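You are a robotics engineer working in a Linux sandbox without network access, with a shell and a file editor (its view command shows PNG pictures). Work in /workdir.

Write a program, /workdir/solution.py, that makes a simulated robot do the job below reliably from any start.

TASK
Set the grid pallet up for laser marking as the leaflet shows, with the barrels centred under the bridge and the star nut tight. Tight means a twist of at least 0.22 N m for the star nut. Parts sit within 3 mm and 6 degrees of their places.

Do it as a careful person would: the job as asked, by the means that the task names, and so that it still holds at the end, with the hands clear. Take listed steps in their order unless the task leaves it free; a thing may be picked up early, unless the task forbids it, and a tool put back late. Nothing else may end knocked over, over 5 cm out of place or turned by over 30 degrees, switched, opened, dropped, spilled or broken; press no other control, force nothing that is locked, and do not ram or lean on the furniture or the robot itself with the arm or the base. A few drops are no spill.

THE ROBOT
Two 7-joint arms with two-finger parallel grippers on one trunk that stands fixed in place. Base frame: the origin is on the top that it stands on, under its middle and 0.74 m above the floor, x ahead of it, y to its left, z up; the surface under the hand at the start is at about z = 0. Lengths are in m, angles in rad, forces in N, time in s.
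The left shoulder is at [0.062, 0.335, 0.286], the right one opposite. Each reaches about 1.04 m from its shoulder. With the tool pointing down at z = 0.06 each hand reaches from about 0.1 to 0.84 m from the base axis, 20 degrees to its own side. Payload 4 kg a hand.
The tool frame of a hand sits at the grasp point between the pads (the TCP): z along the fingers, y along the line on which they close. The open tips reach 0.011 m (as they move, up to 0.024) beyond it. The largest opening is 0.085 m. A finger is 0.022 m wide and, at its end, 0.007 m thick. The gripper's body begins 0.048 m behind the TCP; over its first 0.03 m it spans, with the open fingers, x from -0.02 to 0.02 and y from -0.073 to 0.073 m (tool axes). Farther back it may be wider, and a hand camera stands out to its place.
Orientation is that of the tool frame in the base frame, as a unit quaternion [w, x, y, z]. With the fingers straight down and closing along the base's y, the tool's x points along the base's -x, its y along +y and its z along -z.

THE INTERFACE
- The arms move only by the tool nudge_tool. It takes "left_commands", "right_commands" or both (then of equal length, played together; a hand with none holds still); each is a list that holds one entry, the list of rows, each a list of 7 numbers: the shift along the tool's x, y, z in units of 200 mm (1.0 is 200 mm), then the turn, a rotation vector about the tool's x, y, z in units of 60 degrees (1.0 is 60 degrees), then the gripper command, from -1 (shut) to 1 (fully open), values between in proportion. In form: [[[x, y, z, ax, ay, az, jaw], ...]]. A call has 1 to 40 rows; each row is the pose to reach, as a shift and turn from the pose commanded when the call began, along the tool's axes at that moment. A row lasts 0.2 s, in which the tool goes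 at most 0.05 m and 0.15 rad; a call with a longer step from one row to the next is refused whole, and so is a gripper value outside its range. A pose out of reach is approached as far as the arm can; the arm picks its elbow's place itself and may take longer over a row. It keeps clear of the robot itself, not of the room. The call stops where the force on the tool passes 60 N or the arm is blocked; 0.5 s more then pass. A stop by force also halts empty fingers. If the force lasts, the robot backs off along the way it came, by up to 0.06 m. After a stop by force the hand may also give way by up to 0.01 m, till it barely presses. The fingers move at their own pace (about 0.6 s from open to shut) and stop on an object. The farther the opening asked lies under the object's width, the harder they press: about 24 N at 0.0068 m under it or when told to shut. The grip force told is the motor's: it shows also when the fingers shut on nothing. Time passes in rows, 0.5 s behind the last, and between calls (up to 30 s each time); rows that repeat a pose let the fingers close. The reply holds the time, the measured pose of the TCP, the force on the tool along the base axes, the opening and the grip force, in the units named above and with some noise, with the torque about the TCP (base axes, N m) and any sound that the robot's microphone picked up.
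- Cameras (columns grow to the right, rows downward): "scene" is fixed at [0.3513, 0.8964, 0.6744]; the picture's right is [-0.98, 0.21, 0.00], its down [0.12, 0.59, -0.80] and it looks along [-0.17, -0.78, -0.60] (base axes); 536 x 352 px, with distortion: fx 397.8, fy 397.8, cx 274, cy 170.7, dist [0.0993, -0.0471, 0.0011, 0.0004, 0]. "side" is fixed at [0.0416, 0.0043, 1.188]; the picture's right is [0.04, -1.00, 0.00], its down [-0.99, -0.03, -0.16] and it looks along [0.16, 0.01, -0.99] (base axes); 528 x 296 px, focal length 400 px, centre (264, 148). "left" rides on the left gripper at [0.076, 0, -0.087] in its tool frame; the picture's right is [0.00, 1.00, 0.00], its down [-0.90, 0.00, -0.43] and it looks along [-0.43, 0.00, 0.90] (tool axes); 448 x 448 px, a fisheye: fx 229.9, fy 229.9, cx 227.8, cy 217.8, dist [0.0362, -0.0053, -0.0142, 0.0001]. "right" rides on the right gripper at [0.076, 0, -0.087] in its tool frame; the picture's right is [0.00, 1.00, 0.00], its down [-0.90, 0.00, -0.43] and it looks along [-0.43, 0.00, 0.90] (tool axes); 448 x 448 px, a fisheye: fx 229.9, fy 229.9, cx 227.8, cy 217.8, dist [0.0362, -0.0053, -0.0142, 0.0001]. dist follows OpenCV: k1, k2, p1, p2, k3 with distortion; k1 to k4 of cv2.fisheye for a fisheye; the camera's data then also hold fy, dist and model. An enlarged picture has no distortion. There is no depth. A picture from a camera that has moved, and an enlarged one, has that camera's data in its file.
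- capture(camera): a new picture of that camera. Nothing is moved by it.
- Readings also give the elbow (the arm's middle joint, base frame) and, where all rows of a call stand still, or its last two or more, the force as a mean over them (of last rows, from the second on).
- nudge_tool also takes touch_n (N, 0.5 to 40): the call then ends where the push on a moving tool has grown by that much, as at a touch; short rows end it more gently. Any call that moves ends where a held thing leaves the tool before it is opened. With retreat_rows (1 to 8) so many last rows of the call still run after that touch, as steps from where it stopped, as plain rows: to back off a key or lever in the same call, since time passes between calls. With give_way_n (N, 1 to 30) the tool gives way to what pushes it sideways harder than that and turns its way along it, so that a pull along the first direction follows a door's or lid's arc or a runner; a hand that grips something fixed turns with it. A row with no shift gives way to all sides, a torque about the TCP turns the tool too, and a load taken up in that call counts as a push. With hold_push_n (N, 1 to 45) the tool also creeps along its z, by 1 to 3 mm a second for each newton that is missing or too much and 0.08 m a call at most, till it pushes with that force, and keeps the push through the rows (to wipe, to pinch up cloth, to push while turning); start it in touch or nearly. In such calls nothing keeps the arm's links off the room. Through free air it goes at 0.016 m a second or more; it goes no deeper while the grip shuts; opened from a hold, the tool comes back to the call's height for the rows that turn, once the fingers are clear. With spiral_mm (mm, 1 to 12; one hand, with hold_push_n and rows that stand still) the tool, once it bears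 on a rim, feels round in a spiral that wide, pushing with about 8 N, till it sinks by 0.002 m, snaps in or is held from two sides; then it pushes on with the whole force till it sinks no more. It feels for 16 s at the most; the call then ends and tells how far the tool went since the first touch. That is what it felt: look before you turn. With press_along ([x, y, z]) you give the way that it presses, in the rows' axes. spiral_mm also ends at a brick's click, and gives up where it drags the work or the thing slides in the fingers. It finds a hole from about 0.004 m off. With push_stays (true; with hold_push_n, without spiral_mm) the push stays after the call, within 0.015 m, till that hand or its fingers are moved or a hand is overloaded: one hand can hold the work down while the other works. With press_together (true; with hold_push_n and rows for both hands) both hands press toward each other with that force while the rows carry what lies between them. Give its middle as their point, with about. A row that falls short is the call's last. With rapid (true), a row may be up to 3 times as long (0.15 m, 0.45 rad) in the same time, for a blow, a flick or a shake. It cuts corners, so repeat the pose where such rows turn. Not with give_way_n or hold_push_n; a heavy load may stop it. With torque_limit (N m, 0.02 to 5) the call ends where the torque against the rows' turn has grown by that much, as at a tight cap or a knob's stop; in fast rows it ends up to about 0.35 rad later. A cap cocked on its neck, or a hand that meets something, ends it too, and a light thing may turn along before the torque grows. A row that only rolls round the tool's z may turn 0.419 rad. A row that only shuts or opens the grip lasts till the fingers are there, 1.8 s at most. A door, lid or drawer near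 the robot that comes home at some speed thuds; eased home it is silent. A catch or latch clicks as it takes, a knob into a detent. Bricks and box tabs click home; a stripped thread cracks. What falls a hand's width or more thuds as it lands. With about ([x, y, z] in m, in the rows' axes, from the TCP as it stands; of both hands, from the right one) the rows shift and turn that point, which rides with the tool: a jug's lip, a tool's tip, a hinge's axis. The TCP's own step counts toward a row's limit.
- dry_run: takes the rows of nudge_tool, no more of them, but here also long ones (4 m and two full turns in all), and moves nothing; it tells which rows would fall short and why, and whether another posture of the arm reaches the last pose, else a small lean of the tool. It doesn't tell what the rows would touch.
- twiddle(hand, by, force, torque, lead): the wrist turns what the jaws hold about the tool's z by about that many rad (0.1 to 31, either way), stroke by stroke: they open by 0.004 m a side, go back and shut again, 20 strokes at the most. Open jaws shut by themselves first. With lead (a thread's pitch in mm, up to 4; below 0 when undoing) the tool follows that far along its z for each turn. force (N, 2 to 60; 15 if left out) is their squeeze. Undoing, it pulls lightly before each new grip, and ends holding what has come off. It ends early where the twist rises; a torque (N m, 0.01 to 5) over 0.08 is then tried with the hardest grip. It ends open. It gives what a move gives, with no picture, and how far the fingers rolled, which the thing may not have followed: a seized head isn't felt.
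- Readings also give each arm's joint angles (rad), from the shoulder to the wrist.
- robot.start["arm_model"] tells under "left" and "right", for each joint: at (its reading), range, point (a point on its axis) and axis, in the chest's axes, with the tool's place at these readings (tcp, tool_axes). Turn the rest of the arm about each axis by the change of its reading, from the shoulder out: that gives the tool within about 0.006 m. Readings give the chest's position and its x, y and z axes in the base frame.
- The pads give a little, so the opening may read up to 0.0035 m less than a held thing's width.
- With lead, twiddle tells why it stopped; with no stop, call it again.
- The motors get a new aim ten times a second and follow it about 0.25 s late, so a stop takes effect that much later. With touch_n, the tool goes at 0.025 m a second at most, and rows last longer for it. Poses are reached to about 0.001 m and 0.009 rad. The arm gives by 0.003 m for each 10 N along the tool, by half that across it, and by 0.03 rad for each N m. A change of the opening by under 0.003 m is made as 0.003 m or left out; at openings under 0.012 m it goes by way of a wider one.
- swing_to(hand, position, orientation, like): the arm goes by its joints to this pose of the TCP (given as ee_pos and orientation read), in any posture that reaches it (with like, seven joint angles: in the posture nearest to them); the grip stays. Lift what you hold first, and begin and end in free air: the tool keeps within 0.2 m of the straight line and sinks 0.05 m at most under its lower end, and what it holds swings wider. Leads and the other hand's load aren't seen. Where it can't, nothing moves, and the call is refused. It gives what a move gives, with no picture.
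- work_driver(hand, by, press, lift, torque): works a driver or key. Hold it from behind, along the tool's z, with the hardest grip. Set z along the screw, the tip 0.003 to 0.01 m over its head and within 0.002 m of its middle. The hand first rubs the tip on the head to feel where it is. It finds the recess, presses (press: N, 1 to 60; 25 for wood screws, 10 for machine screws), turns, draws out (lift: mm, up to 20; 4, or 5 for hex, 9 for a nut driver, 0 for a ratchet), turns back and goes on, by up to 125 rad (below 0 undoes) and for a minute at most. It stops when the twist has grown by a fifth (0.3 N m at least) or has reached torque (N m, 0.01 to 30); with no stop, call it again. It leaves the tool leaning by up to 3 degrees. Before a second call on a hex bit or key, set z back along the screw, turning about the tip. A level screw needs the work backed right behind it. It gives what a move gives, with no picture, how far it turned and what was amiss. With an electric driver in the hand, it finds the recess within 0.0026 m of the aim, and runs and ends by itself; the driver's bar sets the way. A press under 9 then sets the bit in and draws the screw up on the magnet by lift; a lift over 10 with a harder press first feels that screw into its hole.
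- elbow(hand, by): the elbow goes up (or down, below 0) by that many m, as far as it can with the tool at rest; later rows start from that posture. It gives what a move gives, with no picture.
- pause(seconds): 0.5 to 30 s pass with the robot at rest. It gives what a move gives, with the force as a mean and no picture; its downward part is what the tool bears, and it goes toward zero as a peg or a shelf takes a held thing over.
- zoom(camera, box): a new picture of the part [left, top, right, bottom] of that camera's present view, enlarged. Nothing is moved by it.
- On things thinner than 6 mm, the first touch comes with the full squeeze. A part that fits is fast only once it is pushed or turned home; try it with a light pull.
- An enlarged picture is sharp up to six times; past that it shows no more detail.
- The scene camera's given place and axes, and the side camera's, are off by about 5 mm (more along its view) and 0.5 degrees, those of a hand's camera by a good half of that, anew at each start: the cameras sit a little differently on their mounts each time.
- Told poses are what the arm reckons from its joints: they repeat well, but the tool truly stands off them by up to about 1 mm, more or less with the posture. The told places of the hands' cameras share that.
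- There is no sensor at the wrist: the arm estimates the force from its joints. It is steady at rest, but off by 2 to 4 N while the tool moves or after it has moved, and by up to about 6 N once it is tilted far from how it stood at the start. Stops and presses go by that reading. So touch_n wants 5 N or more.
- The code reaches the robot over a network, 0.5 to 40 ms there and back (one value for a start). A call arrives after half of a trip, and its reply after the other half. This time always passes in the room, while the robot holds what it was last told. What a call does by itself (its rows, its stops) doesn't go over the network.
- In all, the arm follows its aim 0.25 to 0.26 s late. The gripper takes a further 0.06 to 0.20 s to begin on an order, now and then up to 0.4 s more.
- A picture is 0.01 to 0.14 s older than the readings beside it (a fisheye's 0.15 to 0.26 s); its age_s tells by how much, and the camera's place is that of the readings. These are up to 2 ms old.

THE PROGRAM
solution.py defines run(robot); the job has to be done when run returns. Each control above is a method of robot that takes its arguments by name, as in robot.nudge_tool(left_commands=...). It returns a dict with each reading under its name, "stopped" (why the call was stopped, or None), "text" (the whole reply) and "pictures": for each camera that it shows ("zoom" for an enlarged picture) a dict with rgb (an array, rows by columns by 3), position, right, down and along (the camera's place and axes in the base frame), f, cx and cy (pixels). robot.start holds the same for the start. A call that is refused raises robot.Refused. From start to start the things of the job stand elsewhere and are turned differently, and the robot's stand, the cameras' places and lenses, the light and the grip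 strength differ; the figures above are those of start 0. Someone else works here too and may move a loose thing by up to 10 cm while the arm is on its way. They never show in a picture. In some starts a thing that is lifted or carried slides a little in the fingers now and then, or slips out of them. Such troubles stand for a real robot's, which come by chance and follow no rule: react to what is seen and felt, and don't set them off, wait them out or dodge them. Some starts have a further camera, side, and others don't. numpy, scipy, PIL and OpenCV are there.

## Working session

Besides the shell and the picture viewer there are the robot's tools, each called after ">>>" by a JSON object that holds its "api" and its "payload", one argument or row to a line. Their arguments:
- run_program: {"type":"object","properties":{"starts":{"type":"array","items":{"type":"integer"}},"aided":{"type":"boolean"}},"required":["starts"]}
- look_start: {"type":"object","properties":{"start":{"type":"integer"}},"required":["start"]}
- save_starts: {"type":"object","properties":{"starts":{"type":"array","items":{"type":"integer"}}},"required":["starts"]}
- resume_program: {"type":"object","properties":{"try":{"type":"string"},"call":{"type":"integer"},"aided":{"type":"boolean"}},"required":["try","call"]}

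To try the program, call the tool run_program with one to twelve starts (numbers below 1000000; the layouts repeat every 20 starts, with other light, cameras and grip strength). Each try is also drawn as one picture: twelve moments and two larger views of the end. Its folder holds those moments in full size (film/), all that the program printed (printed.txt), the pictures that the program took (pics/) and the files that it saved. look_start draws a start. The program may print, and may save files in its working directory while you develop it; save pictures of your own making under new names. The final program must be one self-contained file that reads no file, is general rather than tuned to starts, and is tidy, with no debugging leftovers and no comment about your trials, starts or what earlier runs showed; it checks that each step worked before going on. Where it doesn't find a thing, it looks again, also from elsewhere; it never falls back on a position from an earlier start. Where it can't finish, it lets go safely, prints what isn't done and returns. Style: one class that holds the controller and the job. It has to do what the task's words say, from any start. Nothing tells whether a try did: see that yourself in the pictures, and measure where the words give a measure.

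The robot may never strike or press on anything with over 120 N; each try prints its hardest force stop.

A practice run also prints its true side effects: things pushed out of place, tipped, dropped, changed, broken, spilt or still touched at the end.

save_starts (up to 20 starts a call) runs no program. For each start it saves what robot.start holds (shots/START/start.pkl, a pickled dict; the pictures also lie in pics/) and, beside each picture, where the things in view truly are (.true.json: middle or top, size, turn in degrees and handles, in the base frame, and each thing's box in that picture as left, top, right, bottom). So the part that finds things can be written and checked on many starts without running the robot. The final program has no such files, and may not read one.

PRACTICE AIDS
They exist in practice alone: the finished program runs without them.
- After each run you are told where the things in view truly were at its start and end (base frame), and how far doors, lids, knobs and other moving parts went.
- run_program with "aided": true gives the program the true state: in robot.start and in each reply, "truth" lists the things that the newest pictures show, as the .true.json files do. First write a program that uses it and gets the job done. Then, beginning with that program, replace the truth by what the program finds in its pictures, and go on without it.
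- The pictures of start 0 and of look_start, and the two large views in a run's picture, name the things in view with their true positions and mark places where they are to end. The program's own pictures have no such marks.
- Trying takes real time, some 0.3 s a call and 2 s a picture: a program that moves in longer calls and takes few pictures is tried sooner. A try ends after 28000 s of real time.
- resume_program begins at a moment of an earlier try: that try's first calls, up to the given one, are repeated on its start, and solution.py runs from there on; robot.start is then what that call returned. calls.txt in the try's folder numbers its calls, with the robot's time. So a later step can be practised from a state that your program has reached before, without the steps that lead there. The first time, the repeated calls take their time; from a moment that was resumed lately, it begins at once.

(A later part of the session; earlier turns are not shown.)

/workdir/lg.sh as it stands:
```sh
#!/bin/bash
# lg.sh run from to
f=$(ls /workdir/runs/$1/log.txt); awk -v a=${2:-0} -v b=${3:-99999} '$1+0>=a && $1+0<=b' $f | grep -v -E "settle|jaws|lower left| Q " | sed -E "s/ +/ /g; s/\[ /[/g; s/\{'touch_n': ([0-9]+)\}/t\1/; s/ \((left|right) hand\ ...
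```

```bash
cd /workdir && python3 sm.py 032 | cut -c1-1500; ./lg.sh 032_start227 560 1300 | grep -v "pallet share" | grep -v "TRAVEL.*True" | cut -c1-180 | head -120
```

```text
032_start47 put 11 elb 0 t 732.7  
032_start207 put 11 elb 0.26 t 1171.1 STOP@192 TRAVEL:False@194 SLIP:pin@194 LOST:pin@195 loc.69 STOP@256 TRAVEL:False@260 SLIP:pin@260 LOST:pin@286 loc.30 loc.14 loc.60 DET@371 UNWIND:Tru@489 STOP@574 TRAVEL:False@576 SLIP:nes@576 LOST:nes@578 loc.71 DET@606 STOP@695 TRAVEL:False@697 SLIP:tag@697 LOST:tag@699 loc.93 
032_start227 put 9 elb 0.44 t 1290.2 STOP@190 TRAVEL:False@194 SLIP:pin@194 LOST:pin@210 loc.28 loc.15 loc.66 UNWIND:Tru@355 LOST:nes@430 loc.75 STOP@517 TRAVEL:False@519 SLIP:tag@519 LOST:tag@521 loc.90 STOP@709 TRAVEL:False@714 SLIP:bri@714 LOST:bri@729 loc.04 loc.11 loc.09 DET@875 LOST:bri@921 loc.85 DET@949 Not done: the clamp bridge could not be put in its place. Still to be set up: clamp bridge, star nut.
032_start231 put 11 elb 0.23 t 1007.5 STOP@158 TRAVEL:False@161 SLIP:pin@161 LOST:pin@162 loc.19 loc.26 loc.66 STOP@427 SLIP:nes@429 LOST:nes@431 loc.68 STOP@650 SLIP:bri@651 LOST:bri@653 loc.65 
 566.6 fit#88 nk tag share 0.89 step [-0.1 0.8 -0.1 -1.8 0.1 1.9] [317.8 -109.3 21.4] yaw 85.2 tilt 0.1
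 566.6 plan blank tag FINAL cost 4.8 right lean -0.00>0.00 w 50 open 70 grip [-35. -0. 15.7] q7 2.3 -0.6 cpu 1.5
 571.4 nudge t8 -> [314.4 -144.5 35.4] F [1.1, 0.4, 1.5] w 70.4 
 575.9 fit#89 nk tag share 0.95 step [-1.1 -0.7 0. -0.2 -0. -4.7] [317.4 -108.2 21.4] yaw 84.9 tilt 0.1
 584.7 fit#90 nk tag share 0.94 step [0.4 -0.3 0.1 -0. 4.5 -1.8] [309.2 20.1 68.3] yaw -89.9 tilt 0.3
 589.7 nudge t6 -> row 7: TOUCH [309.9 55.5 58.5] F [0.4, -0.2, 0.4] w 50.0 
 596.2 fit#92 nk tag share 0.96 step [-0.1 1. -0.1 0.1 -0. 1.6] [310.3 20.7 43.6] yaw -89.9 tilt 0.0
 596.2 PUT blank tag tries 3
 596.2 plan sensor barrel FINAL cost 3.7 right lean 0.25>0.25 w 18 open 38 grip [30.4 -0. 21.9] q7 -0.2 0.4 cpu 1.0
 602.5 fit#93 barrel share 0.80 step [-2.1 -1.4 -0.1 0.1 -0.7 -119.3] [289.9 -399.4 17.9] yaw 0.1 tilt 0.0
 602.5 plan sensor barrel FINAL cost 3.0 right lean 0.25>0.25 w 18 open 38 grip [30.4 0. 21.9] q7 -0.1 0.4 cpu 0.8
 606.0 nudge t8 -> [320.5 -399.8 39.5] F [0.2, -0.4, 0.2] w 38.0 
 610.5 fit#94 barrel share 0.74 step [-1.5 -0.5 0. -0. 0.2 -19.8] [288.4 -399.4 18. ] yaw -1.0 tilt 0.0
 617.2 fit#95 barrel share 0.78 step [0.3 -0.5 -0.1 -0. -13.8 3.3] [390.3 -69.5 76.5] yaw 0.2 tilt 0.9
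 625.6 nudge t6 -> row 8: TOUCH [422.4 -69.8 74.5] F [-0.7, -2.3, 1.1] w 18.0 
 632.3 fit#97 barrel share 0.83 step [1.3 -0.4 -0.1 -0. -0.8 3.8] [391. -70.5 53.1] yaw 0.3 tilt 0.0
 632.3 PUT sensor barrel tries 2
 632.3 plan sensor barrel FINAL cost 3.2 right lean 0.25>0.25 w 18 open 38 grip [30.4 0. 21.9] q7 0.0 0.5 cpu 1.3
 638.0 fit#98 barrel share 0.77 step [-2.3 -1.3 -0.1 -0. -0.6 121.4] [289.7 -347.3 17.9] yaw 0.0 tilt 0.0
 638.0 plan sensor barrel FINAL cost 3.0 right lean 0.25>0.25 w 18 open 38 grip [30.4 0. 21.9] q7 -0.0 0.5 cpu 1.2
 641.2 nudge t8 -> [319.9 -347.5 39.1] F [0.2, -0.4, 0.2] w 38.0 
 645.6 fit#99 barrel share 0.78 step [-0.4 -0.3 -0. -0. -1.2 -1.5] [289.3 -347.6 17.9] yaw -0.1 tilt 0.1
 652.8 fit#100 barrel share 0.84 step [0.1 0.2 0.3 -0. -39.6 -1.8] [389.1 -10.1 75.4] yaw -0.1 tilt 2.3
 657.7 nudge t6 -> row 8: TOUCH [421.1 -9.9 74.5] F [0.7, -0.5, 0.4] w 17.6 
 664.2 fit#102 barrel share 0.85 step [0.6 -0.5 -0.1 -0. -0.7 4.5] [390.1 -10.7 53.2] yaw 0.3 tilt 0.0
 664.2 PUT sensor barrel tries 2
 664.2 REVIEW
 688.3 fit#103 nk tag share 0.95 step [0.2 -0.1 -0.2 -3.1 1.9 -2.6] [310.3 21. 43.5] yaw -90.1 tilt 0.7
 688.3 fit#104 nk tag share 0.96 step [-0. 0.3 -0. -0. -0. 0.5] [310.1 21.3 43.7] yaw -89.9 tilt 0.6
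 688.3 fit#105 nk tag share 0.95 step [-0.2 0.3 -0.2 1.9 -4.5 0.9] [309.9 21.4 43.6] yaw -89.9 tilt 0.8
 688.3 fit#106 nk tag x3 share 0.95 step [-0.1 0.4 0.1 -5.8 -9.4 -0.8] [310.1 21.1 43.7] yaw -90.0 tilt 0.6
 688.3 fit#107 barrel share 0.80 step [0. -0.1 0. 0. -0.1 1.4] [391. -70.4 53.1] yaw 0.3 tilt 0.1
 688.3 fit#108 barrel share 0.71 step [-0.1 0.1 -0.1 -0.1 -0.1 -1.1] [390.9 -70.3 53. ] yaw 0.1 tilt 0.1
 688.3 fit#109 barrel share 0.75 step [0. -0. -0. -0.1 -0.5 -0.6] [391. -70.4 53.1] yaw 0.1 tilt 0.2
 688.3 fit#110 barrel x3 share 0.75 step [-0. 0.2 -0.1 -0.4 -1.6 -2.6] [391. -70.3 53.1] yaw 0.2 tilt 0.1
 688.3 fit#111 barrel share 0.87 step [0.1 -0. 0. -0. -0.7 0.9] [390.2 -10.3 53.2] yaw 0.3 tilt 0.1
 688.3 fit#112 barrel share 0.80 step [-0.1 0.1 -0.1 -0.4 -0.3 -0.5] [390.1 -10.3 53.1] yaw 0.2 tilt 0.1
 688.3 fit#113 barrel share 0.77 step [0. -0. -0. -0.1 -0. -0.2] [390.2 -10.3 53.2] yaw 0.2 tilt 0.1
 688.3 fit#114 barrel x3 share 0.81 step [0.1 0.3 0. -1.9 0. -1.6] [390.2 -10.3 53.2] yaw 0.3 tilt 0.1
 688.3 plan clamp bridge FINAL cost 0.7 right lean -0.00>-0.00 w 20 open 40 grip [0. 0. 30.8] q7 -0.1 -0.9 cpu 0.0
 699.3 fit#115 bridge share 0.87 step [-1.9 0.4 -0.1 -0.1 -0.8 -51.4] [454.1 -431.6 9.4] yaw -12.9 tilt 0.0
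 699.3 plan clamp bridge FINAL cost 0.4 right lean -0.00>0.00 w 20 open 40 grip [0. 0. 30.8] q7 -0.0 -0.8 cpu 0.0
 703.5 nudge t8 -> [454.1 -431.7 31.3] F [0.5, 0.4, 0.8] w 40.0 
 707.7 fit#116 bridge share 0.82 step [-0.3 -0.4 -0. 0.1 -0.5 -0.6] [453.8 -432. 9.4] yaw -13.0 tilt 0.1
 709.0 nudge {} -> row 24: the held thing left the tool [379.5 -57.4 137.3] F [0.9, -0.4, 0.7] w 0.0 
 714.3 TRAVEL right False [18.1 9.4 9.7 -4.1 2.2 -29.9] elbow z 0.60 off 0.19
 714.3 SLIP clamp bridge tool [379.5 -57.4 137.3]
 729.4 fit#117 bridge share 0.27 step [0.2 -0.1 -0.2 2.4 -0.6 1.9] [401.5 -49.5 63. ] yaw 90.4 tilt 3.7
 729.4 fit#118 bridge share 0.22 step [1.6 1.2 -0.9 17.5 2. 4.7] [402.9 -48.2 62.2] yaw 90.5 tilt 4.0
 729.4 fit#119 bridge share 0.39 step [-0.1 -0.3 -0.1 1.3 10.2 -0.5] [401.1 -49.8 63.1] yaw 90.3 tilt 4.4
 729.4 fit#120 bridge x3 share 0.29 step [11.3 -9.6 0.7 -2.9 66. 4. ] [401.2 -49.5 63.2] yaw 90.3 tilt 3.8
 729.4 LOST clamp bridge at [389.9 -39.9 62.5]
 743.2 SEEK#3 clamp bridge truth []
 757.5 locate#121 bridge at [389.9 -39.9 62.5] share 0.04 [399.8 -27.9 24.6] yaw -53.6 tilt 95.5
 794.9 locate#122 bridge at [275.5 -191.4 10. ] share 0.11 [293.3 -240.3 14.3] yaw -111.1 tilt 177.3
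 794.9 fit#123 bridge share 0.23 step [3.1 1. -0.4 -0.9 1.2 -0.5] [275.2 -185.7 9.2] yaw -88.5 tilt 89.8
 794.9 fit#124 bridge share 0.24 step [-0. 0.3 0. -1.3 -1.2 0.7] [272.1 -186.4 9.5] yaw -88.5 tilt 89.9
 794.9 fit#125 bridge share 0.14 step [-0.1 -0.1 -0. -1. 0.9 0.2] [272.1 -186.8 9.5] yaw -88.5 tilt 89.8
 794.9 fit#126 bridge x3 share 0.20 step [-3.4 4.7 -0.5 -0.2 2.6 -148.7] [272.1 -186.7 9.5] yaw -88.5 tilt 89.9
 832.5 locate#127 bridge at [307.5 -151.4 10. ] share 0.09 [317.9 -173.5 112.9] yaw -31.9 tilt 76.8
 832.5 fit#128 bridge share 0.67 step [-0.1 0.2 -0.2 2.4 -0.5 -1.3] [307.6 -148.5 10.1] yaw -11.1 tilt 90.4
 832.5 fit#129 bridge share 0.67 step [0.4 -0.2 -0.2 -3.2 -2.2 2. ] [308.1 -148.8 10.1] yaw -10.9 tilt 90.1
 832.5 fit#130 bridge share 0.58 step [0.4 -0.1 -0.2 0.3 4.6 -1.3] [308.1 -148.7 10.2] yaw -11.1 tilt 90.2
 832.5 fit#131 bridge x3 share 0.64 step [0.2 2.8 0.4 4.4 -1.4 -18. ] [307.7 -148.6 10.4] yaw -11.0 tilt 90.3
 832.5 fit#132 bridge share 0.52 step [-0.4 0. 0. 1.2 0.3 1.9] [305.7 -158. 10.3] yaw -10.9 tilt 0.7
 832.5 fit#133 bridge share 0.38 step [0.1 -0.1 -0.1 1.1 0.8 0.2] [306.3 -158.1 10.3] yaw -11.0 tilt 0.7
 832.5 fit#134 bridge share 0.39 step [0.2 0.1 0. -1.8 2.7 -0.6] [306.3 -157.9 10.3] yaw -11.1 tilt 0.5
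 832.5 fit#135 bridge x3 share 0.43 step [0.6 -2.6 0.8 10. -4.5 -18. ] [306.1 -158. 10.3] yaw -11.0 tilt 0.6
 832.5 fit#136 bridge share 0.32 step [-0.1 0.6 -0.2 0.7 -0.9 -1.7] [305.9 -157. 10.6] yaw -11.2 tilt 179.1
 832.5 fit#137 bridge share 0.55 step [0.4 -0.2 -0.3 -1.9 -1.9 3.7] [306.4 -157.7 10.5] yaw -10.9 tilt 178.9
 832.5 fit#138 bridge share 0.50 step [0.2 -0. -0.1 -1.9 2.1 -0.3] [306.2 -157.6 10.7] yaw -11.1 tilt 178.9
 832.5 fit#139 bridge x3 share 0.46 step [0.5 -2.1 1.3 -17.1 1.6 -19.5] [306. -157.5 10.8] yaw -11.1 tilt 179.0
 832.5 fit#140 bridge share 0.55 step [-0.4 0.1 -0. 4.2 -1.8 1.2] [307.6 -148.9 30.4] yaw -11.0 tilt 92.5
 832.5 fit#141 bridge share 0.34 step [0.3 -0.1 0. -0.4 0.8 0.1] [308.2 -149.1 30.5] yaw -11.1 tilt 92.2
 832.5 fit#142 bridge share 0.33 step [0.1 0.1 -0. -0.1 -0.3 -0.6] [308.1 -148.9 30.5] yaw -11.1 tilt 92.2
 832.5 fit#143 bridge x3 share 0.41 step [-1.5 -11.6 0.5 38.3 -8.8 -18.5] [308. -149. 30.5] yaw -11.1 tilt 92.3
 832.5 sought br[307 -148 9]T2 nu[180 -261 12]
 832.5 REVIEW
 875.4 fit#144 nk tag share 0.94 step [0.3 0.1 -0.2 -0.1 2.2 -3. ] [310.4 21.2 43.8] yaw -90.1 tilt 0.7
 875.4 fit#145 nk tag share 0.95 step [-0.1 -0. -0.1 -1.7 1.2 1.7] [310. 21.1 43.9] yaw -89.8 tilt 0.8
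 875.4 fit#146 nk tag share 0.96 step [-0.3 0.3 -0.1 1.5 -4.1 1. ] [309.8 21.4 43.8] yaw -89.9 tilt 0.9
 875.4 fit#147 nk tag x3 share 0.95 step [-0. 0.1 0.2 -1.3 -1.8 0.7] [310.1 21.1 43.9] yaw -89.9 tilt 0.8
 875.4 fit#148 barrel share 0.81 step [0. 0.1 -0. 0. -0.2 0.9] [390.5 -70.2 53. ] yaw 0.1 tilt 0.1
 875.4 fit#149 barrel share 0.74 step [-0. -0. -0.1 -0.1 0.5 0.2] [390.4 -70.3 52.9] yaw 0.1 tilt 0.1
 875.4 fit#150 barrel share 0.78 step [0.1 -0.1 -0. -0.1 0. 0.2] [390.5 -70.4 53. ] yaw 0.1 tilt 0.1
 875.4 fit#151 barrel x3 share 0.78 step [-0.5 0. -0.1 -1.9 2.1 -2.2] [390.4 -70.3 53. ] yaw 0.1 tilt 0.1
 875.4 fit#152 barrel share 0.88 step [0. 0.1 0. -0. -0.8 0. ] [390.2 -10.2 53.3] yaw 0.2 tilt 0.3
 875.4 fit#153 barrel share 0.81 step [-0. -0. -0.1 -0.4 -0.1 0.2] [390.1 -10.3 53.2] yaw 0.2 tilt 0.3
 875.4 fit#154 barrel share 0.79 step [-0. -0.1 -0. -0.1 -0.2 -0.8] [390.1 -10.3 53.3] yaw 0.2 tilt 0.3
 875.4 fit#155 barrel x3 share 0.82 step [0. 0.1 0.1 -2.6 1.1 -1. ] [390.2 -10.3 53.3] yaw 0.2 tilt 0.3
 875.4 plan clamp bridge DETOUR [160. -131.5] cost 5.9 left lean 0.60>-0.97 w 10 open 16 grip [10.2 20. 14. ] q7 -0.6 2.6 cpu 1.1
 882.3 fit#156 bridge share 0.46 step [-0. 0. -0.1 0. -0.4 -4.3] [307.7 -148.6 9.9] yaw -11.3 tilt 90.0
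 882.3 plan clamp bridge DETOUR [160. -131.5] cost 5.7 left lean 0.60>-0.97 w 10 open 16 grip [10.2 20. 14. ] q7 -0.6 2.6 cpu 1.0
 885.3 nudge t8 -> [316.6 -154.3 29.3] F [0.6, -2.0, 1.0] w 15.6 
 889.8 fit#157 bridge share 0.45 step [-0.6 0.2 0. 0. 0.3 0.4] [307.1 -148.3 9.9] yaw -11.3 tilt 90.0
 899.4 fit#158 bridge share 0.50 step [0.1 0.3 0.8 -0.9 1. 2.3] [159.9 -121.5 72.4] yaw -19.3 tilt 89.9
 900.5 nudge t6 -> row 9: TOUCH [179.7 -118.5 57.4] F [2.1, -2.1, 1.6] w 10.0 
 907.1 fit#159 bridge share 0.05 step [3.6 -4.4 0. -0.1 -0. -135.4] [163.6 -126.4 47. ] yaw -91.8 tilt 90.0
 921.7 fit#160 bridge share 0.20 step [-0.1 -0.1 -0. 3.3 -0.8 -1.2] [175.9 -119.3 47.5] yaw 87.6 tilt 89.1
 921.7 fit#161 bridge share 0.18 step [0.1 0.1 -0. 1.2 -3.3 0.1] [176.1 -119.1 47.5] yaw 77.5 tilt 89.3
 921.7 fit#162 bridge share 0.21 step [-0.1 -0.1 0. 0. 1. 2.2] [175.9 -119.3 47.5] yaw 95.4 tilt 89.3
 921.7 fit#163 bridge x3 share 0.20 step [16. 2.8 0.5 13. -1.5 255.9] [176. -119.2 47.5] yaw 90.7 tilt 89.3
 921.7 LOST clamp bridge at [160. -122. 47.]
 935.1 SEEK#4 clamp bridge truth []
 949.6 locate#164 bridge at [186. -154. 9.5] share 0.85 [185.3 -154.7 9.7] yaw 104.8 tilt 179.7
 949.6 fit#165 bridge share 0.42 step [0.3 0.1 -0.2 1.2 -1. 0.6] [185.6 -154.5 9.7] yaw -75.2 tilt 0.2
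 949.6 fit#166 bridge share 0.68 step [-0.1 0.2 -0.6 2.3 -1.4 -0.5] [185.2 -154.4 9.3] yaw -75.3 tilt 0.3
 949.6 fit#167 bridge share 0.41 step [-0.4 -0.3 -0.3 1.6 1.5 -0.7] [184.9 -154.9 9.6] yaw -75.3 tilt 0.2
 949.6 fit#168 bridge x3 share 0.50 step [-0.7 -0.6 0.4 1.9 -1.5 83.2] [185.3 -154.6 9.9] yaw -75.2 tilt 0.1
 949.6 fit#169 bridge share 0.91 step [0.2 0.1 -0.3 0.6 -1.2 0.7] [185.5 -154.6 9.5] yaw -75.2 tilt 179.6
 949.6 fit#170 bridge share 0.79 step [-0. 0.1 -0.1 -0.4 0.9 -0.5] [185.3 -154.6 9.7] yaw -75.2 tilt 179.8
 949.6 fit#171 bridge share 0.86 step [-0.2 -0.2 -0.4 -0.2 0.8 -0.7] [185.2 -154.9 9.4] yaw -75.3 tilt 179.8
 949.6 fit#172 bridge x3 share 0.85 step [-0.7 -0.7 0.2 2.1 -4.4 83.4] [185.3 -154.7 9.7] yaw -75.2 tilt 179.7
 949.6 fit#173 bridge share 0.59 step [-0.1 0.1 0.2 -1. 3.7 0.3] [189.5 -153.4 9.3] yaw -75.2 tilt 89.1
 949.6 fit#174 bridge share 0.16 step [-0.7 0. -0.1 0.4 -0.2 -0.6] [189. -153.4 9. ] yaw -75.3 tilt 89.4
 949.6 fit#175 bridge share 0.70 step [0.1 -0.2 -0. 2.6 -3. -0.7] [189.7 -153.7 9.1] yaw -75.3 tilt 89.6
 949.6 fit#176 bridge x3 share 0.48 step [-0.3 0.6 -0.9 -1.6 11.5 -91.7] [189.7 -153.4 9.1] yaw -75.3 tilt 89.3
 949.6 fit#177 bridge share 0.15 step [0.1 -0.2 0. -0.3 0.2 0.9] [172.6 -155.8 9.2] yaw 87.9 tilt 90.4
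 949.6 fit#178 bridge share 0.17 step [0.1 -0.1 -0. 0. -0.5 2. ] [172.6 -155.7 9.2] yaw 88.0 tilt 90.3
 949.6 fit#179 bridge share 0.16 step [0.7 0.7 -0.1 1. -0.5 -2.1] [173.2 -154.9 9.1] yaw 87.7 tilt 90.3
```

View /workdir/runs/032_start227/film.png

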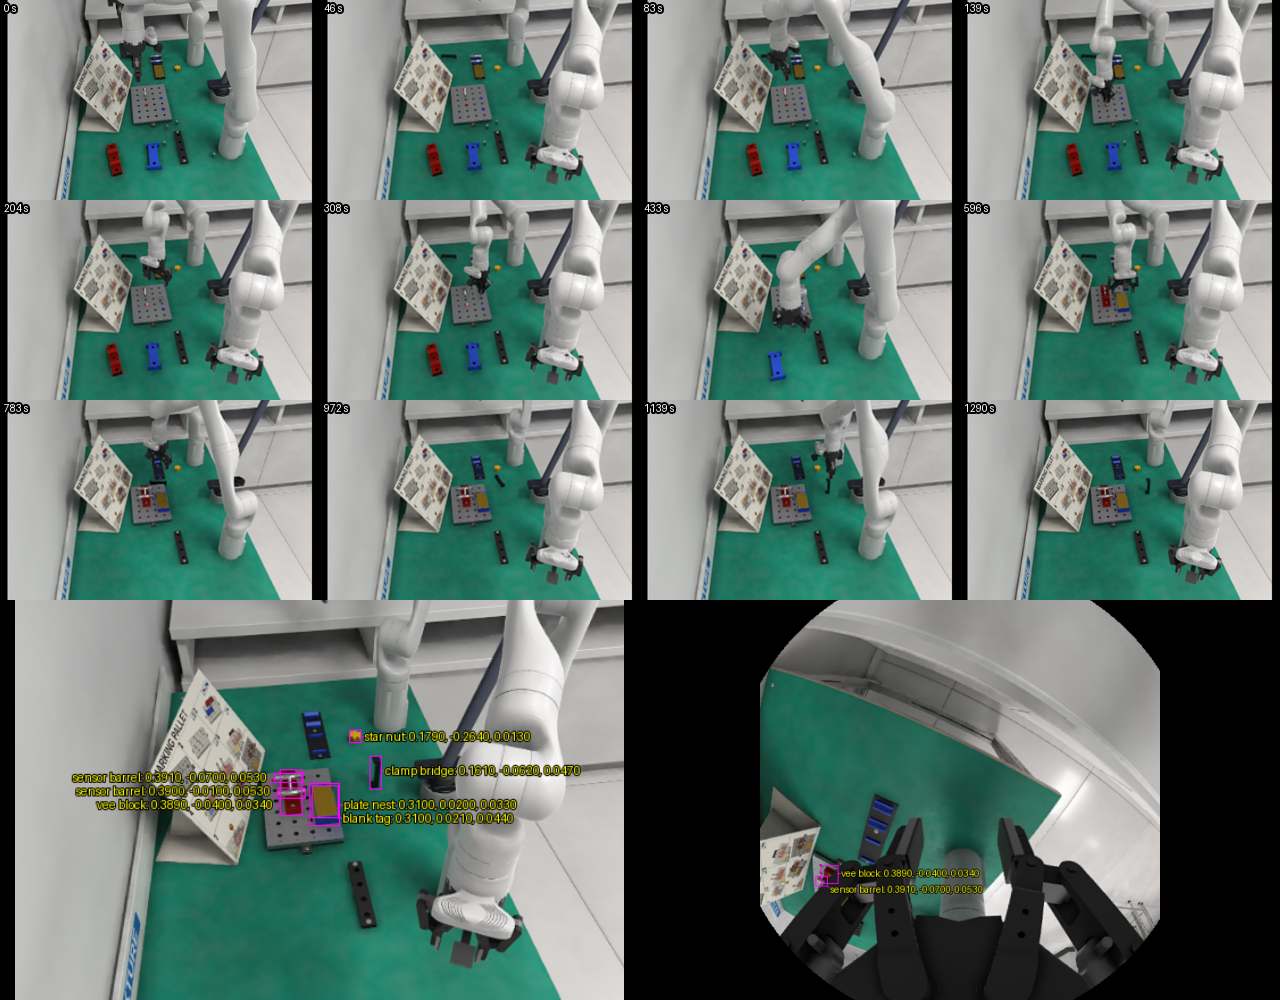

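```bash
cd /workdir && ./lg.sh 032_start227 949.5 1300 | grep -v "pallet share" | grep -v "TRAVEL.*True" | grep -v "^ 949.6 fit" | cut -c1-170 | head -90; ./lg.sh 032_start227 330 400 | grep -v fit; grep -h " Q " runs/032*/log.txt | awk '{gsub(/[\[\],]/,""); a=($4<0?-$4:$4); c=($6<0?-$6:$6); if (a>2.2||c>2.2) print}' | head -40
```

```text
 949.6 locate#164 bridge at [186. -154. 9.5] share 0.85 [185.3 -154.7 9.7] yaw 104.8 tilt 179.7
 949.6 sought br[185 -154 9]T2 nu[180 -261 12]
 949.6 plan clamp bridge DETOUR [169.5 -42. ] cost 4.7 right lean 0.70>-0.87 w 20 open 40 grip [11.5 0. -7.1] q7 -0.1 -2.9 cpu 0.6
 979.5 fit#181 bridge share 0.88 step [0. -1. -0.1 0.6 0.2 1. ] [185.3 -155.7 9.4] yaw 104.8 tilt 180.0
 979.5 plan clamp bridge DETOUR [169.5 -42. ] cost 4.1 right lean 0.70>-0.87 w 20 open 40 grip [11.5 -0. -7.2] q7 -0.1 -2.9 cpu 0.4
 982.3 nudge t8 -> [182.7 -144.1 27. ] F [0.7, 1.6, 1.0] w 40.0 
 987.0 fit#182 bridge share 0.70 step [-0.9 -0.9 0.2 -0.2 -0. -0.9] [186.4 -156.3 9.6] yaw 104.8 tilt 180.0
 994.5 fit#183 bridge share 0.84 step [-0.3 0.1 0.9 1.4 -9. -1.4] [160.2 -42.4 73.7] yaw 2.4 tilt 89.4
 995.6 nudge t6 -> row 9: TOUCH [177.5 -42.2 58.5] F [-0.7, 0.1, -0.7] w 20.0 
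1002.5 fit#184 bridge share 0.85 step [1. -0.3 -0.1 -0.1 2.3 3.2] [161. -42.3 46.9] yaw -176.6 tilt 89.9
1002.5 plan clamp bridge DETOUR [169.5 -62. ] cost 0.5 left lean -0.00>-0.00 w 20 open 40 grip [-17.8 0. 13. ] q7 -1.3 -1.3 cpu 1.1
1019.0 fit#185 bridge share 0.86 step [-0.9 -0.4 0. 1.2 -1.7 -3.8] [160.1 -42.6 46.9] yaw 120.7 tilt 90.0
1019.0 plan clamp bridge DETOUR [169.5 -62. ] cost 0.1 left lean -0.00>-0.00 w 20 open 40 grip [-17.8 0. 13. ] q7 -1.3 -1.3 cpu 1.2
1021.3 nudge t8 -> [156.8 -43. 65. ] F [-0.4, -1.6, 1.7] w 40.0 
1028.1 fit#186 bridge share 0.71 step [-0.3 -0.6 -0. 3.7 -0.7 -1.4] [159.7 -43.2 46.9] yaw 89.0 tilt 90.0
1032.0 fit#187 bridge share 0.78 step [-0.5 -0.1 -0.4 3. -5.9 -0.5] [159.4 -62.2 70.9] yaw -11.9 tilt 90.3
1033.1 nudge t6 -> row 8: TOUCH [158.2 -61.3 65.1] F [1.0, -0.9, 2.7] w 20.0 
1039.5 fit#188 bridge share 0.87 step [1. 0.3 -0.1 0.9 0. -2.6] [161. -61.7 46.9] yaw 90.3 tilt 90.0
1039.5 plan clamp bridge DETOUR [169.5 -62. ] cost 0.1 left lean -0.00>-0.00 w 20 open 40 grip [-17.8 0. 13. ] q7 -1.3 -1.3 cpu 1.2
1043.0 fit#189 bridge share 0.85 step [-0. 0. -0.1 0.3 0.3 2.2] [161. -61.6 46.9] yaw 106.6 tilt 90.0
1043.0 plan clamp bridge DETOUR [169.5 -62. ] cost 0.1 left lean -0.00>-0.00 w 20 open 40 grip [-17.8 0. 13. ] q7 -1.3 -1.3 cpu 1.2
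1045.3 nudge t8 -> [157.5 -61.7 64.6] F [0.2, -1.8, 0.7] w 40.4 
1052.2 fit#190 bridge share 0.76 step [-0.5 -0.3 0. 2.8 -0.7 -1.3] [160.5 -61.9 46.9] yaw 83.5 tilt 90.0
1055.5 fit#191 bridge share 0.83 step [-0. 0.2 -2.7 1.9 1.4 -0.3] [160.8 -62. 69.3] yaw 110.8 tilt 89.9
1056.6 nudge t6 -> row 9: TOUCH [156.4 -62.5 66.9] F [0.7, -0.8, 2.1] w 20.0 
1063.2 fit#192 bridge share 0.86 step [-0.2 -0.8 -0.1 1.1 0.1 -0.4] [159.8 -62.8 46.9] yaw 94.1 tilt 90.0
1063.2 plan clamp bridge DETOUR [169.5 -62. ] cost 0.1 left lean -0.00>-0.00 w 20 open 40 grip [-17.8 0. 13. ] q7 -1.3 -1.3 cpu 1.2
1066.7 fit#193 bridge share 0.86 step [-0.1 -0.4 -0.1 0.5 0.1 0.4] [159.6 -63.2 46.9] yaw 94.8 tilt 90.0
1066.7 plan clamp bridge DETOUR [169.5 -62. ] cost 0.1 left lean -0.00>-0.00 w 20 open 40 grip [-17.8 0. 13. ] q7 -1.3 -1.3 cpu 1.2
1069.0 nudge t8 -> [156. -63.2 64.7] F [0.2, -0.4, 1.7] w 40.4 
1075.8 fit#194 bridge share 0.75 step [-2.3 -0.2 0. 2.6 0.5 -0.2] [157.3 -63.4 46.9] yaw 103.5 tilt 90.0
1079.3 fit#195 bridge share 0.81 step [0.4 0.2 -1. 2.7 -21.4 0.1] [160.8 -61.5 71. ] yaw 8.9 tilt 91.2
1080.3 nudge t6 -> row 9: TOUCH [158.5 -62. 64.7] F [-0.5, -1.6, 2.3] w 20.0 
1087.2 fit#196 bridge share 0.86 step [1.1 -0.1 -0. 1.2 -0.3 -3.2] [161.1 -62.1 47. ] yaw 77.1 tilt 90.0
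1087.2 plan clamp bridge DETOUR [169.5 -62. ] cost 0.1 left lean -0.00>0.00 w 20 open 40 grip [-17.8 0. 13. ] q7 -1.3 -1.3 cpu 1.2
1090.8 fit#197 bridge share 0.87 step [-0.1 -0.1 -0.1 0.3 0. 1.3] [161. -62.2 46.9] yaw 80.7 tilt 90.0
1090.8 plan clamp bridge DETOUR [169.5 -62. ] cost 0.1 left lean -0.00>0.00 w 20 open 40 grip [-17.8 0. 13. ] q7 -1.3 -1.3 cpu 1.1
1093.1 nudge t8 -> [157.9 -61.6 64.7] F [0.3, -1.8, 2.3] w 40.4 
1100.0 fit#198 bridge share 0.81 step [-0. -0.1 -0. 1. -0.3 0.4] [161. -62.3 46.9] yaw 60.4 tilt 90.0
1103.4 fit#199 bridge share 0.82 step [-0.3 0.2 0.1 -0. -7.1 0.5] [159.4 -61.7 72.3] yaw 5.2 tilt 90.6
1105.1 nudge t6 -> row 8: TOUCH [157.3 -62.5 64.9] F [0.9, -1.9, 2.1] w 20.0 
1111.7 fit#200 bridge share 0.86 step [0.1 -1.1 -0.1 1. 0.3 -2.4] [160.1 -63.1 46.9] yaw 108.5 tilt 90.0
1111.7 plan clamp bridge DETOUR [169.5 -62. ] cost 0.1 left lean -0.00>-0.00 w 20 open 40 grip [-17.8 0. 13. ] q7 -1.3 -1.3 cpu 1.1
1115.2 fit#201 bridge share 0.86 step [-0.1 0. -0.1 0.4 0. 0.1] [160.1 -63. 46.8] yaw 105.4 tilt 90.0
1115.2 plan clamp bridge DETOUR [169.5 -62. ] cost 0.1 left lean -0.00>-0.00 w 20 open 40 grip [-17.8 0. 13. ] q7 -1.3 -1.3 cpu 1.2
1117.5 nudge t8 -> [156.2 -63. 65.2] F [0.7, -1.5, 1.2] w 40.4 
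1124.4 fit#202 bridge share 0.80 step [-0.6 -0.1 0. 0.9 -0.7 0.7] [159.5 -63.2 46.9] yaw 70.3 tilt 90.0
1127.8 fit#203 bridge share 0.81 step [-0. 0.2 -0.3 0.2 -1.3 0.3] [159.6 -62.2 70.8] yaw 33.4 tilt 90.1
1128.9 nudge t6 -> row 9: TOUCH [157.5 -61.9 65. ] F [0.4, -1.1, 1.8] w 20.0 
1136.0 fit#204 bridge share 0.86 step [1.3 0. -0. 1.2 -0.2 5.7] [161.3 -62. 47. ] yaw 78.8 tilt 90.0
1136.0 plan clamp bridge DETOUR [169.5 -62. ] cost 0.1 left lean -0.00>0.00 w 20 open 40 grip [-17.8 0. 13. ] q7 -1.3 -1.3 cpu 1.2
1139.5 fit#205 bridge share 0.87 step [-0.1 -0.1 -0.1 -0.1 0.1 0. ] [161.2 -62. 46.9] yaw 82.0 tilt 90.0
1139.5 plan clamp bridge DETOUR [169.5 -62. ] cost 0.1 left lean -0.00>0.00 w 20 open 40 grip [-17.8 -0. 13. ] q7 -1.3 -1.3 cpu 1.2
1141.9 nudge t8 -> [157.7 -62.2 64.9] F [0.9, -1.2, 2.2] w 40.4 
1148.6 fit#206 bridge share 0.76 step [-0.4 -0.3 -0. 3.5 -0.5 -1. ] [160.9 -62.3 46.9] yaw 79.2 tilt 90.0
1152.0 fit#207 bridge share 0.82 step [-0.3 0.1 -0.1 1.9 -9.7 -0.2] [159.4 -61.9 71.7] yaw -28.6 tilt 90.5
1153.1 nudge t6 -> row 8: TOUCH [157.5 -61.2 64.9] F [0.0, -1.4, 3.1] w 20.0 
1159.6 fit#208 bridge share 0.87 step [0.2 0.8 -0.1 1.3 0.4 5.5] [160.2 -61.2 46.9] yaw 107.4 tilt 90.0
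1159.6 plan clamp bridge DETOUR [169.5 -62. ] cost 0.1 left lean -0.00>-0.00 w 20 open 40 grip [-17.8 0. 13. ] q7 -1.3 -1.3 cpu 1.1
1163.0 fit#209 bridge share 0.86 step [0.3 -0.1 -0. 0.3 -0.6 -1.5] [160.5 -61.2 46.9] yaw 84.7 tilt 90.0
1163.0 plan clamp bridge DETOUR [169.5 -62. ] cost 0.1 left lean -0.00>0.00 w 20 open 40 grip [-17.8 -0. 13. ] q7 -1.3 -1.3 cpu 1.3
1166.9 nudge t8 -> [156.9 -61.1 64.7] F [0.0, -0.6, 2.8] w 40.4 
1173.7 fit#210 bridge share 0.79 step [-0.3 0.2 0. 1.1 -0.2 0.2] [160.3 -61.1 46.9] yaw 71.0 tilt 90.0
1177.1 fit#211 bridge share 0.82 step [-0.2 0.2 -0.2 0.4 -6.3 0.6] [160. -61.7 71.9] yaw 13.1 tilt 90.4
1178.2 nudge t6 -> row 9: TOUCH [157. -62.6 65.2] F [1.1, -1.9, -0.8] w 20.0 
1185.1 fit#212 bridge share 0.86 step [-0.1 -0.5 -0.1 1.3 -0.2 -1.8] [159.9 -62.5 46.9] yaw 82.0 tilt 90.0
1185.1 plan clamp bridge DETOUR [169.5 -62. ] cost 0.1 left lean -0.00>0.00 w 20 open 40 grip [-17.8 -0. 13. ] q7 -1.3 -1.3 cpu 1.0
1188.4 fit#213 bridge share 0.87 step [-0. -0. -0. -0.2 -0.9 1.8] [159.9 -62.5 46.9] yaw 46.5 tilt 90.1
1188.4 plan clamp bridge DETOUR [169.5 -62. ] cost 0.1 left lean -0.00>0.00 w 20 open 40 grip [-17.8 0. 13. ] q7 -1.3 -1.3 cpu 1.1
1190.6 nudge t8 -> [156.9 -61.7 64.6] F [0.6, -1.4, 2.2] w 40.4 
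1197.7 fit#214 bridge share 0.82 step [-0.3 0.5 -0. -1.5 -0.2 0.9] [159.5 -62. 46.9] yaw -49.3 tilt 90.1
1201.0 fit#215 bridge share 0.84 step [0. 0.2 -0.4 -0.7 -2.7 0. ] [160. -62.1 71.5] yaw -28.5 tilt 90.2
1202.1 nudge t6 -> row 9: TOUCH [157.3 -62.6 64.8] F [0.2, -1.9, 1.7] w 20.0 
1208.9 fit#216 bridge share 0.86 step [-0.3 -0.5 -0.1 1.2 0.1 -1.9] [159.7 -62.5 46.9] yaw 93.8 tilt 90.0
1208.9 plan clamp bridge DETOUR [169.5 -62. ] cost 0.1 left lean -0.00>-0.00 w 20 open 40 grip [-17.8 -0. 13. ] q7 -1.3 -1.3 cpu 1.1
1212.4 fit#217 bridge share 0.86 step [0.3 0. -0. -0. -0.4 -0.8] [160. -62.5 46.9] yaw 72.4 tilt 90.0
1212.4 plan clamp bridge DETOUR [169.5 -62. ] cost 0.1 left lean -0.00>0.00 w 20 open 40 grip [-17.8 0. 13. ] q7 -1.3 -1.3 cpu 1.1
1216.8 nudge t8 -> [156.4 -62.2 64.9] F [1.2, -1.8, 2.6] w 40.4 
1223.8 fit#218 bridge share 0.82 step [-0.5 0. -0. 0.5 -0.1 0.7] [159.5 -62.5 46.9] yaw 47.7 tilt 90.0
1227.2 fit#219 bridge share 0.84 step [-0.4 0.1 -0.2 0.4 -9.2 0.3] [159.6 -61.8 72.1] yaw 5.3 tilt 90.6
1228.3 nudge t6 -> row 8: TOUCH [157.7 -62.7 65.1] F [0.9, -1.5, 3.5] w 20.0 
1235.0 fit#220 bridge share 0.87 step [0.4 -1. -0. 1. -0.7 1.3] [160.4 -63. 47. ] yaw 54.7 tilt 90.0
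1235.0 plan clamp bridge DETOUR [169.5 -62. ] cost 0.1 left lean -0.00>0.00 w 20 open 40 grip [-17.8 0. 13. ] q7 -1.3 -1.3 cpu 1.1
1238.4 fit#221 bridge share 0.86 step [0.4 -0.1 -0.1 0.5 0.7 4.6] [160.8 -63. 46.9] yaw 89.5 tilt 90.0
1238.4 plan clamp bridge DETOUR [169.5 -62. ] cost 0.1 left lean -0.00>0.00 w 20 open 40 grip [-17.8 0. 13. ] q7 -1.3 -1.3 cpu 1.2
1240.7 nudge t8 -> [157.4 -63. 64.6] F [0.6, -0.1, 1.6] w 40.4 
1247.8 fit#222 bridge share 0.82 step [-0.1 0. 0. 1.1 -0.6 0.9] [160.7 -63. 46.9] yaw 60.7 tilt 90.0
1251.2 fit#223 bridge share 0.84 step [-0.2 0.2 -0.2 1. -1.6 -0.3] [160.4 -61.5 71.7] yaw 2.3 tilt 90.1
1252.2 nudge t6 -> row 9: TOUCH [157. -62.4 64.3] F [0.5, -1.0, 1.9] w 20.0 
1258.8 fit#224 bridge share 0.86 step [0. -0.7 -0. 1.1 -0.2 -4.1] [160. -62.7 47. ] yaw 80.5 tilt 90.0
 332.6 nudge t8 -> [146.6 351. 43.5] F [0.7, -1.2, 0.1] w 31.6 
 353.6 before [-1.454, 0.016, -0.354]
 355.3 UNWIND right True [-1.454, 0.016, -0.353]
 371.5 nudge t6 -> row 12: TOUCH [305.5 70.3 53.6] F [2.2, -0.4, 1.8] w 11.6 
 378.7 PUT locating pin tries 2
 378.7 plan vee block FINAL cost 1.1 left lean -0.00>-0.00 w 40 open 60 grip [0. 0. 29.2] q7 -1.8 0.7 cpu 0.2
 390.9 plan vee block FINAL cost 0.8 left lean -0.00>0.00 w 40 open 60 grip [-0. -0. 29.2] q7 -1.8 0.7 cpu 0.1
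 392.9 nudge t8 -> [555.4 308.3 29.6] F [0.2, -0.7, 1.1] w 60.4 
 856.7    Q right -2.4 0.134 -1.403 model -1.11 0.00
1012.0    Q right -2.271 0.607 -1.826 model -1.10 0.00
1290.2    Q right -2.271 0.606 -1.824 model -1.10 0.00
```

```bash
cd /workdir && cat tp.py; echo ------; cat tp2.py; echo -----; cat tp3.py; nproc
```

```text
# offline planner test on the saved layouts: python3 tp.py [layouts]
import pickle,glob,time,sys,json
exec(''.join(open('src/%s.py'%f).read() for f in('a_head','b_parts','c_vision','d_job')))
np.set_printoptions(precision=1,suppress=True,linewidth=200)
KS={k.name:k for k,_ in KIT}
def world(n):
    st=pickle.load(open('shots/%d/start.pkl'%n,'rb')); j=PalletJob(SimpleNamespace(start=st)); T=[]
    for f in glob.glob('shots/%d/pics/*.true.json'%n):
        d=json.load(open(f)); d=d['things'] if isinstance(d,dict) else d
        for t in d:
            if not any(u['name']==t['name'] and np.linalg.norm(np.subtract(u['centre'],t['centre']))<.005 for u in T): T.append(t)
    b=max([t for t in T if t['name']=='sensor barrel'],key=lambda t:t['centre'][1])
    pal=shift(b['centre'][0]+.08,b['centre'][1]+.347); j.pallet={h:pal for h in HANDS}; x,y=pal[:2,3]; j.centre=x-.04,y
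    j.tall.append((shift(x+.375,y,.5),(.02,1,.5),0.)); j.low=boxes_of(PALLET,pal)+boxes_of(TRAY,shift(x-.08,y-.313)@turn('z',np.pi/2))
    for t in T:
        if t['name']=='leaflet':
            L=shift(*t['centre'][:2])@turn('z',np.radians((t['yaw']+45)%90-45))@shift(-.0965); j.tall.append((L@turn('y',.5)@shift(z=.15),(0,.21,.15),.003))
        if t['name'] in KS:
            k=KS[t['name']]; j.things.append(loose_part(k,shift(*t['centre'][:2],k.stand)@turn('z',np.radians(t['yaw']))@k.rests[0]))
    j.by_tint=np.array([(-.06,.06,.02),(-.06,-.02,.02),(.02,.02,.02),(.02,-.1,.02)])
    return j,j.steps(),T
def play(j,step,thing,n=6):
    out=''
    for step.tries in range(1,n+1):
        t=time.process_time(); p=j.next_move(thing,step); t=time.process_time()-t
        out+=' %s%s:%.1f'%('' if p.step else 'D',p.hand[0],p.cost)+(' l%.2f>%.2f'%(lean_of(p.pick),lean_of(p.goal@p.grip)) if abs(lean_of(p.pick))>.01 else '')+('(%ds)'%t if t>2 else '')
        vars(thing).update(vars(loose_part(thing.kind,p.goal)))
        if p.step: thing.placed=True; break
    return out
def one(n):
    j,steps,T=world(n); out='%2d'%n
    for s in steps:
        l=[t for t in j.things if t.kind is s.kind and not t.placed]
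        out+=' |'+s.kind.name.split()[-1][:2]+(play(j,s,l[0]) if l else ' ?')
    return out
if __name__=='__main__':
    from multiprocessing import Pool
    for r in Pool(2).imap(one,[int(a) for a in sys.argv[1:]] or range(20)): print(r)
------
exec(open('tp.py').read().split("if __name__")[0])
def one(n):
    rng=np.random.default_rng(n); j,steps,T=world(n%20)
    cases=[(i,r) for i,s in enumerate(steps) for r in range(1,len(s.kind.rests))]+[(6,0),(7,0),(8,0),(8,0)]
    i,r=cases[n%len(cases)]
    for s in steps[:i]:
        l=[t for t in j.things if t.kind is s.kind and not t.placed]
        if l: vars(l[0]).update(vars(loose_part(s.kind,j.pallet['left']@s.place))); l[0].placed=True
    s=steps[i]; k=s.kind; l=[t for t in j.things if t.kind is k and not t.placed]
    j.things=[t for t in j.things if not l or t is not l[0]]
    B=packed(j.on_bench()+j.tall); pts=skin(k,300)[0]+k.middle
    for _ in range(2000):
        xy=rng.uniform((-.2,-.22),(.14,.22)); on=abs(xy[0])<.085 and abs(xy[1])<.12
        P=j.pallet['left']@shift(*xy,TOP*on)@turn('z',rng.uniform(0,7))@k.rests[r]
        if box_distance(apply(P,pts),B).min()>-.0002: break
    thing=loose_part(k,P); j.things.append(thing); out='%3d %s rest %d %s'%(n,k.name[-6:],r,np.int32(xy*1e3))
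    try: return out+play(j,s,thing)
    except RuntimeError as e: return out+' '+str(e)
from multiprocessing import Pool
for r in Pool(2).imap(one,range(int(sys.argv[1]),int(sys.argv[2]))): print(r)
-----
exec(open('tp.py').read().split("if __name__")[0])
def one(a):
    k,r,rad=a; k=KS[k]; j,steps,T=world(1); j.things=[]
    out='%s %d r%.2f:'%(k.name[-6:],r,rad)
    for yaw in np.arange(0,np.pi,np.pi/8):
        P=shift(*j.shoulder['left'][:2])@turn('z',0.1)@shift(rad)@turn('z',yaw)@k.rests[r]
        th=loose_part(k,P); j.things=[th]
        p=j.plan(th,{h:j.free_spots(h,th,th.turns-1) for h in HANDS},k.jaws); out+=' %.1f%s'%(p.cost,getattr(p,'hand',' ')[0])
    return out
from multiprocessing import Pool
for r in Pool(2).imap(one,[(k,r,rad) for k,r in (('locating pin',1),('vee block',1),('plate nest',1),('clamp bridge',1),('clamp bridge',2),('star nut',1),('star nut',2)) for rad in (.3,.38,.46)]): print(r)
2
```

```bash
cd /workdir && sed -i 's/t=time.process_time(); p=j.next_move(thing,step); t=time.process_time()-t/t=time.process_time(); p=j.next_move(thing,step); t=time.process_time()-t\n        if p is None: return out+" NOPLAN"/; s/        if p.step: thing.placed=True; break/        if p.step: thing.placed=True; break\n    else: out+=" LOOP"/' tp.py && time OMP_NUM_THREADS=1 timeout 570 python3 tp2.py 0 240 > o1.txt; wc -l o1.txt; grep -c -E "LOOP|NOPLAN" o1.txt; grep -E "LOOP|NOPLAN" o1.txt | cut -c1-200
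```

```text
130 o1.txt
2
 64 ng pin rest 1 [120  10] NOPLAN
 99 ar nut rest 1 [130  50] Dr:2.9 Dr:1.0 Dr:1.0 Dr:1.0 Dr:1.0 Dr:1.0 LOOP
real	9m30.014s
user	0m0.726s
sys	0m0.172s
```

```bash
cd /workdir && pkill -f tp2.py; cut -c1-170 o1.txt | awk 'NF>11' | head -70
```

```text
  5  block rest 2 [  30 -193] Dl:3.6 l-0.60>0.97 Dl:6.6 l0.60>-0.97 l:1.0
  8 e nest rest 2 [-88 214] Dr:3.6 l-0.60>0.97 Dr:0.8 Dl:7.9 l0.97>-0.60 l:1.4
  9 e nest rest 3 [-198  145] Dr:3.4 l-0.60>0.97 Dr:0.9 Dr:5.8 l-0.79>0.78(2s) r:0.7
 13 bridge rest 2 [ 94 156] Dr:4.9 l-0.60>0.97 Dr:5.4 l0.60>-0.97 r:0.7
 14 bridge rest 3 [ 82 -61] Dl:4.1(3s) Dl:3.2 l-0.60>0.97 Dl:0.3 Dl:3.3 l0.60>-0.97 l:0.6
 16 ar nut rest 2 [ 97 155] Dl:4.4 l0.60>-0.97 Dl:4.3 l0.60>-0.97 l:0.3
 26  block rest 2 [-118   50] Dr:4.6 l0.60>-0.97 Dr:1.1 Dr:6.1 l0.60>-0.97 r:1.1
 29 e nest rest 2 [-182    2] Dl:3.8 l-0.60>0.97 Dl:7.7 l0.70>-0.87 l:1.3
 30 e nest rest 3 [60 48] Dr:4.6 l-0.70>0.87(2s) Dr:0.8 Dr:5.7 l-0.79>0.78(2s) r:0.7
 36 ar nut rest 1 [-138  -44] Dr:1.0 Dr:1.1 Dr:7.2 l-0.70>0.87 r:0.5
 37 ar nut rest 2 [39 71] Dr:4.4 l0.60>-0.97 Dr:0.9 Dr:4.2 l0.60>-0.97 r:0.3
 42 ng pin rest 1 [ 63 -26] Dl:1.4(2s) Dl:3.8 l-0.79>0.78 l:0.5
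 47  block rest 2 [ 52 111] Dr:3.8 l-0.60>0.97 Dr:6.7 l0.60>-0.97 r:1.1
 48  block rest 3 [36 67] Dr:3.4 l-0.60>0.97 Dr:1.0 Dr:5.9 l0.70>-0.87 r:1.0
 50 e nest rest 2 [-177   24] Dr:3.5 l-0.60>0.97 Dr:0.8 Dl:7.5 l0.97>-0.60 l:1.4
 51 e nest rest 3 [-124  125] Dr:5.0 l0.60>-0.97 Dl:0.9 Dl:7.4 l0.60>-0.97 l:0.8
 55 bridge rest 2 [ 39 196] Dr:3.9 l0.60>-0.97 Dl:5.0 l0.79>-0.78 l:1.1
 56 bridge rest 3 [  46 -212] Dl:3.3 l-0.60>0.97 Dr:5.8 l0.79>-0.78 l:0.6
 58 ar nut rest 2 [-94 167] Dr:5.2 l0.70>-0.87 Dr:0.9 Dr:4.1 l0.60>-0.97 r:0.3
 68  block rest 2 [ 12 209] Dr:3.7 l-0.60>0.97 Dr:6.7 l0.60>-0.97 r:1.0
 69  block rest 3 [  49 -189] Dl:3.6 l-0.60>0.97 Dl:6.0 l-0.79>0.78(2s) l:1.3
 71 e nest rest 2 [-186  135] Dl:4.0 l-0.60>0.97 Dl:6.4 l0.60>-0.97 l:0.8
 72 e nest rest 3 [  84 -217] Dr:3.2 l-0.60>0.97 Dr:7.3 l-0.70>0.87 r:0.7
 76 bridge rest 2 [ 74 213] Dl:3.8 l-0.60>0.97 Dr:3.7 l0.70>-0.87 r:0.6
 79 ar nut rest 2 [ 112 -188] Dl:4.1 l0.70>-0.87 Dl:0.9 Dl:4.1 l-0.79>0.78 l:0.3
 90  block rest 3 [-27  72] Dr:4.0 l-0.60>0.97 Dr:1.0 Dr:5.9 l0.70>-0.87 r:1.0
 92 e nest rest 2 [-185 -153] Dl:4.1 l-0.60>0.97 Dl:0.8 Dr:7.3 l0.97>-0.60 r:0.9
 93 e nest rest 3 [-188  210] Dr:4.2 l-0.60>0.97 Dr:0.8 Dr:5.8 l-0.79>0.78(2s) r:0.8
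 98 bridge rest 3 [ -65 -151] Dl:5.9 l-0.70>0.87(2s) Dl:0.4 Dl:4.1 l-0.87>0.70(2s) l:0.7
 99 ar nut rest 1 [130  50] Dr:2.9 Dr:1.0 Dr:1.0 Dr:1.0 Dr:1.0 Dr:1.0 LOOP
100 ar nut rest 2 [83 42] Dl:4.6 l-0.79>0.78 Dr:4.0 l0.60>-0.97 r:0.4
110  block rest 2 [ -29 -114] Dr:3.6 l-0.60>0.97 Dr:6.6 l0.60>-0.97 r:1.0
111  block rest 3 [ 23 117] Dl:3.0 l-0.60>0.97 Dl:5.9 l-0.79>0.78(3s) l:1.1
113 e nest rest 2 [-176 -153] Dl:3.8 l-0.60>0.97 Dr:6.2 l0.70>-0.87 r:0.6
114 e nest rest 3 [-162 -149] Dl:3.1 l-0.60>0.97 Dl:0.8 Dl:5.7 l-0.79>0.78(2s) l:0.7
119 bridge rest 3 [-151  112] Dr:4.5 l0.60>-0.97 Dr:0.4 Dr:3.8 l-0.79>0.78 r:0.7
121 ar nut rest 2 [-189  122] Dr:4.3 l-0.87>0.70 Dr:7.0 l-0.70>0.87 r:0.3
```

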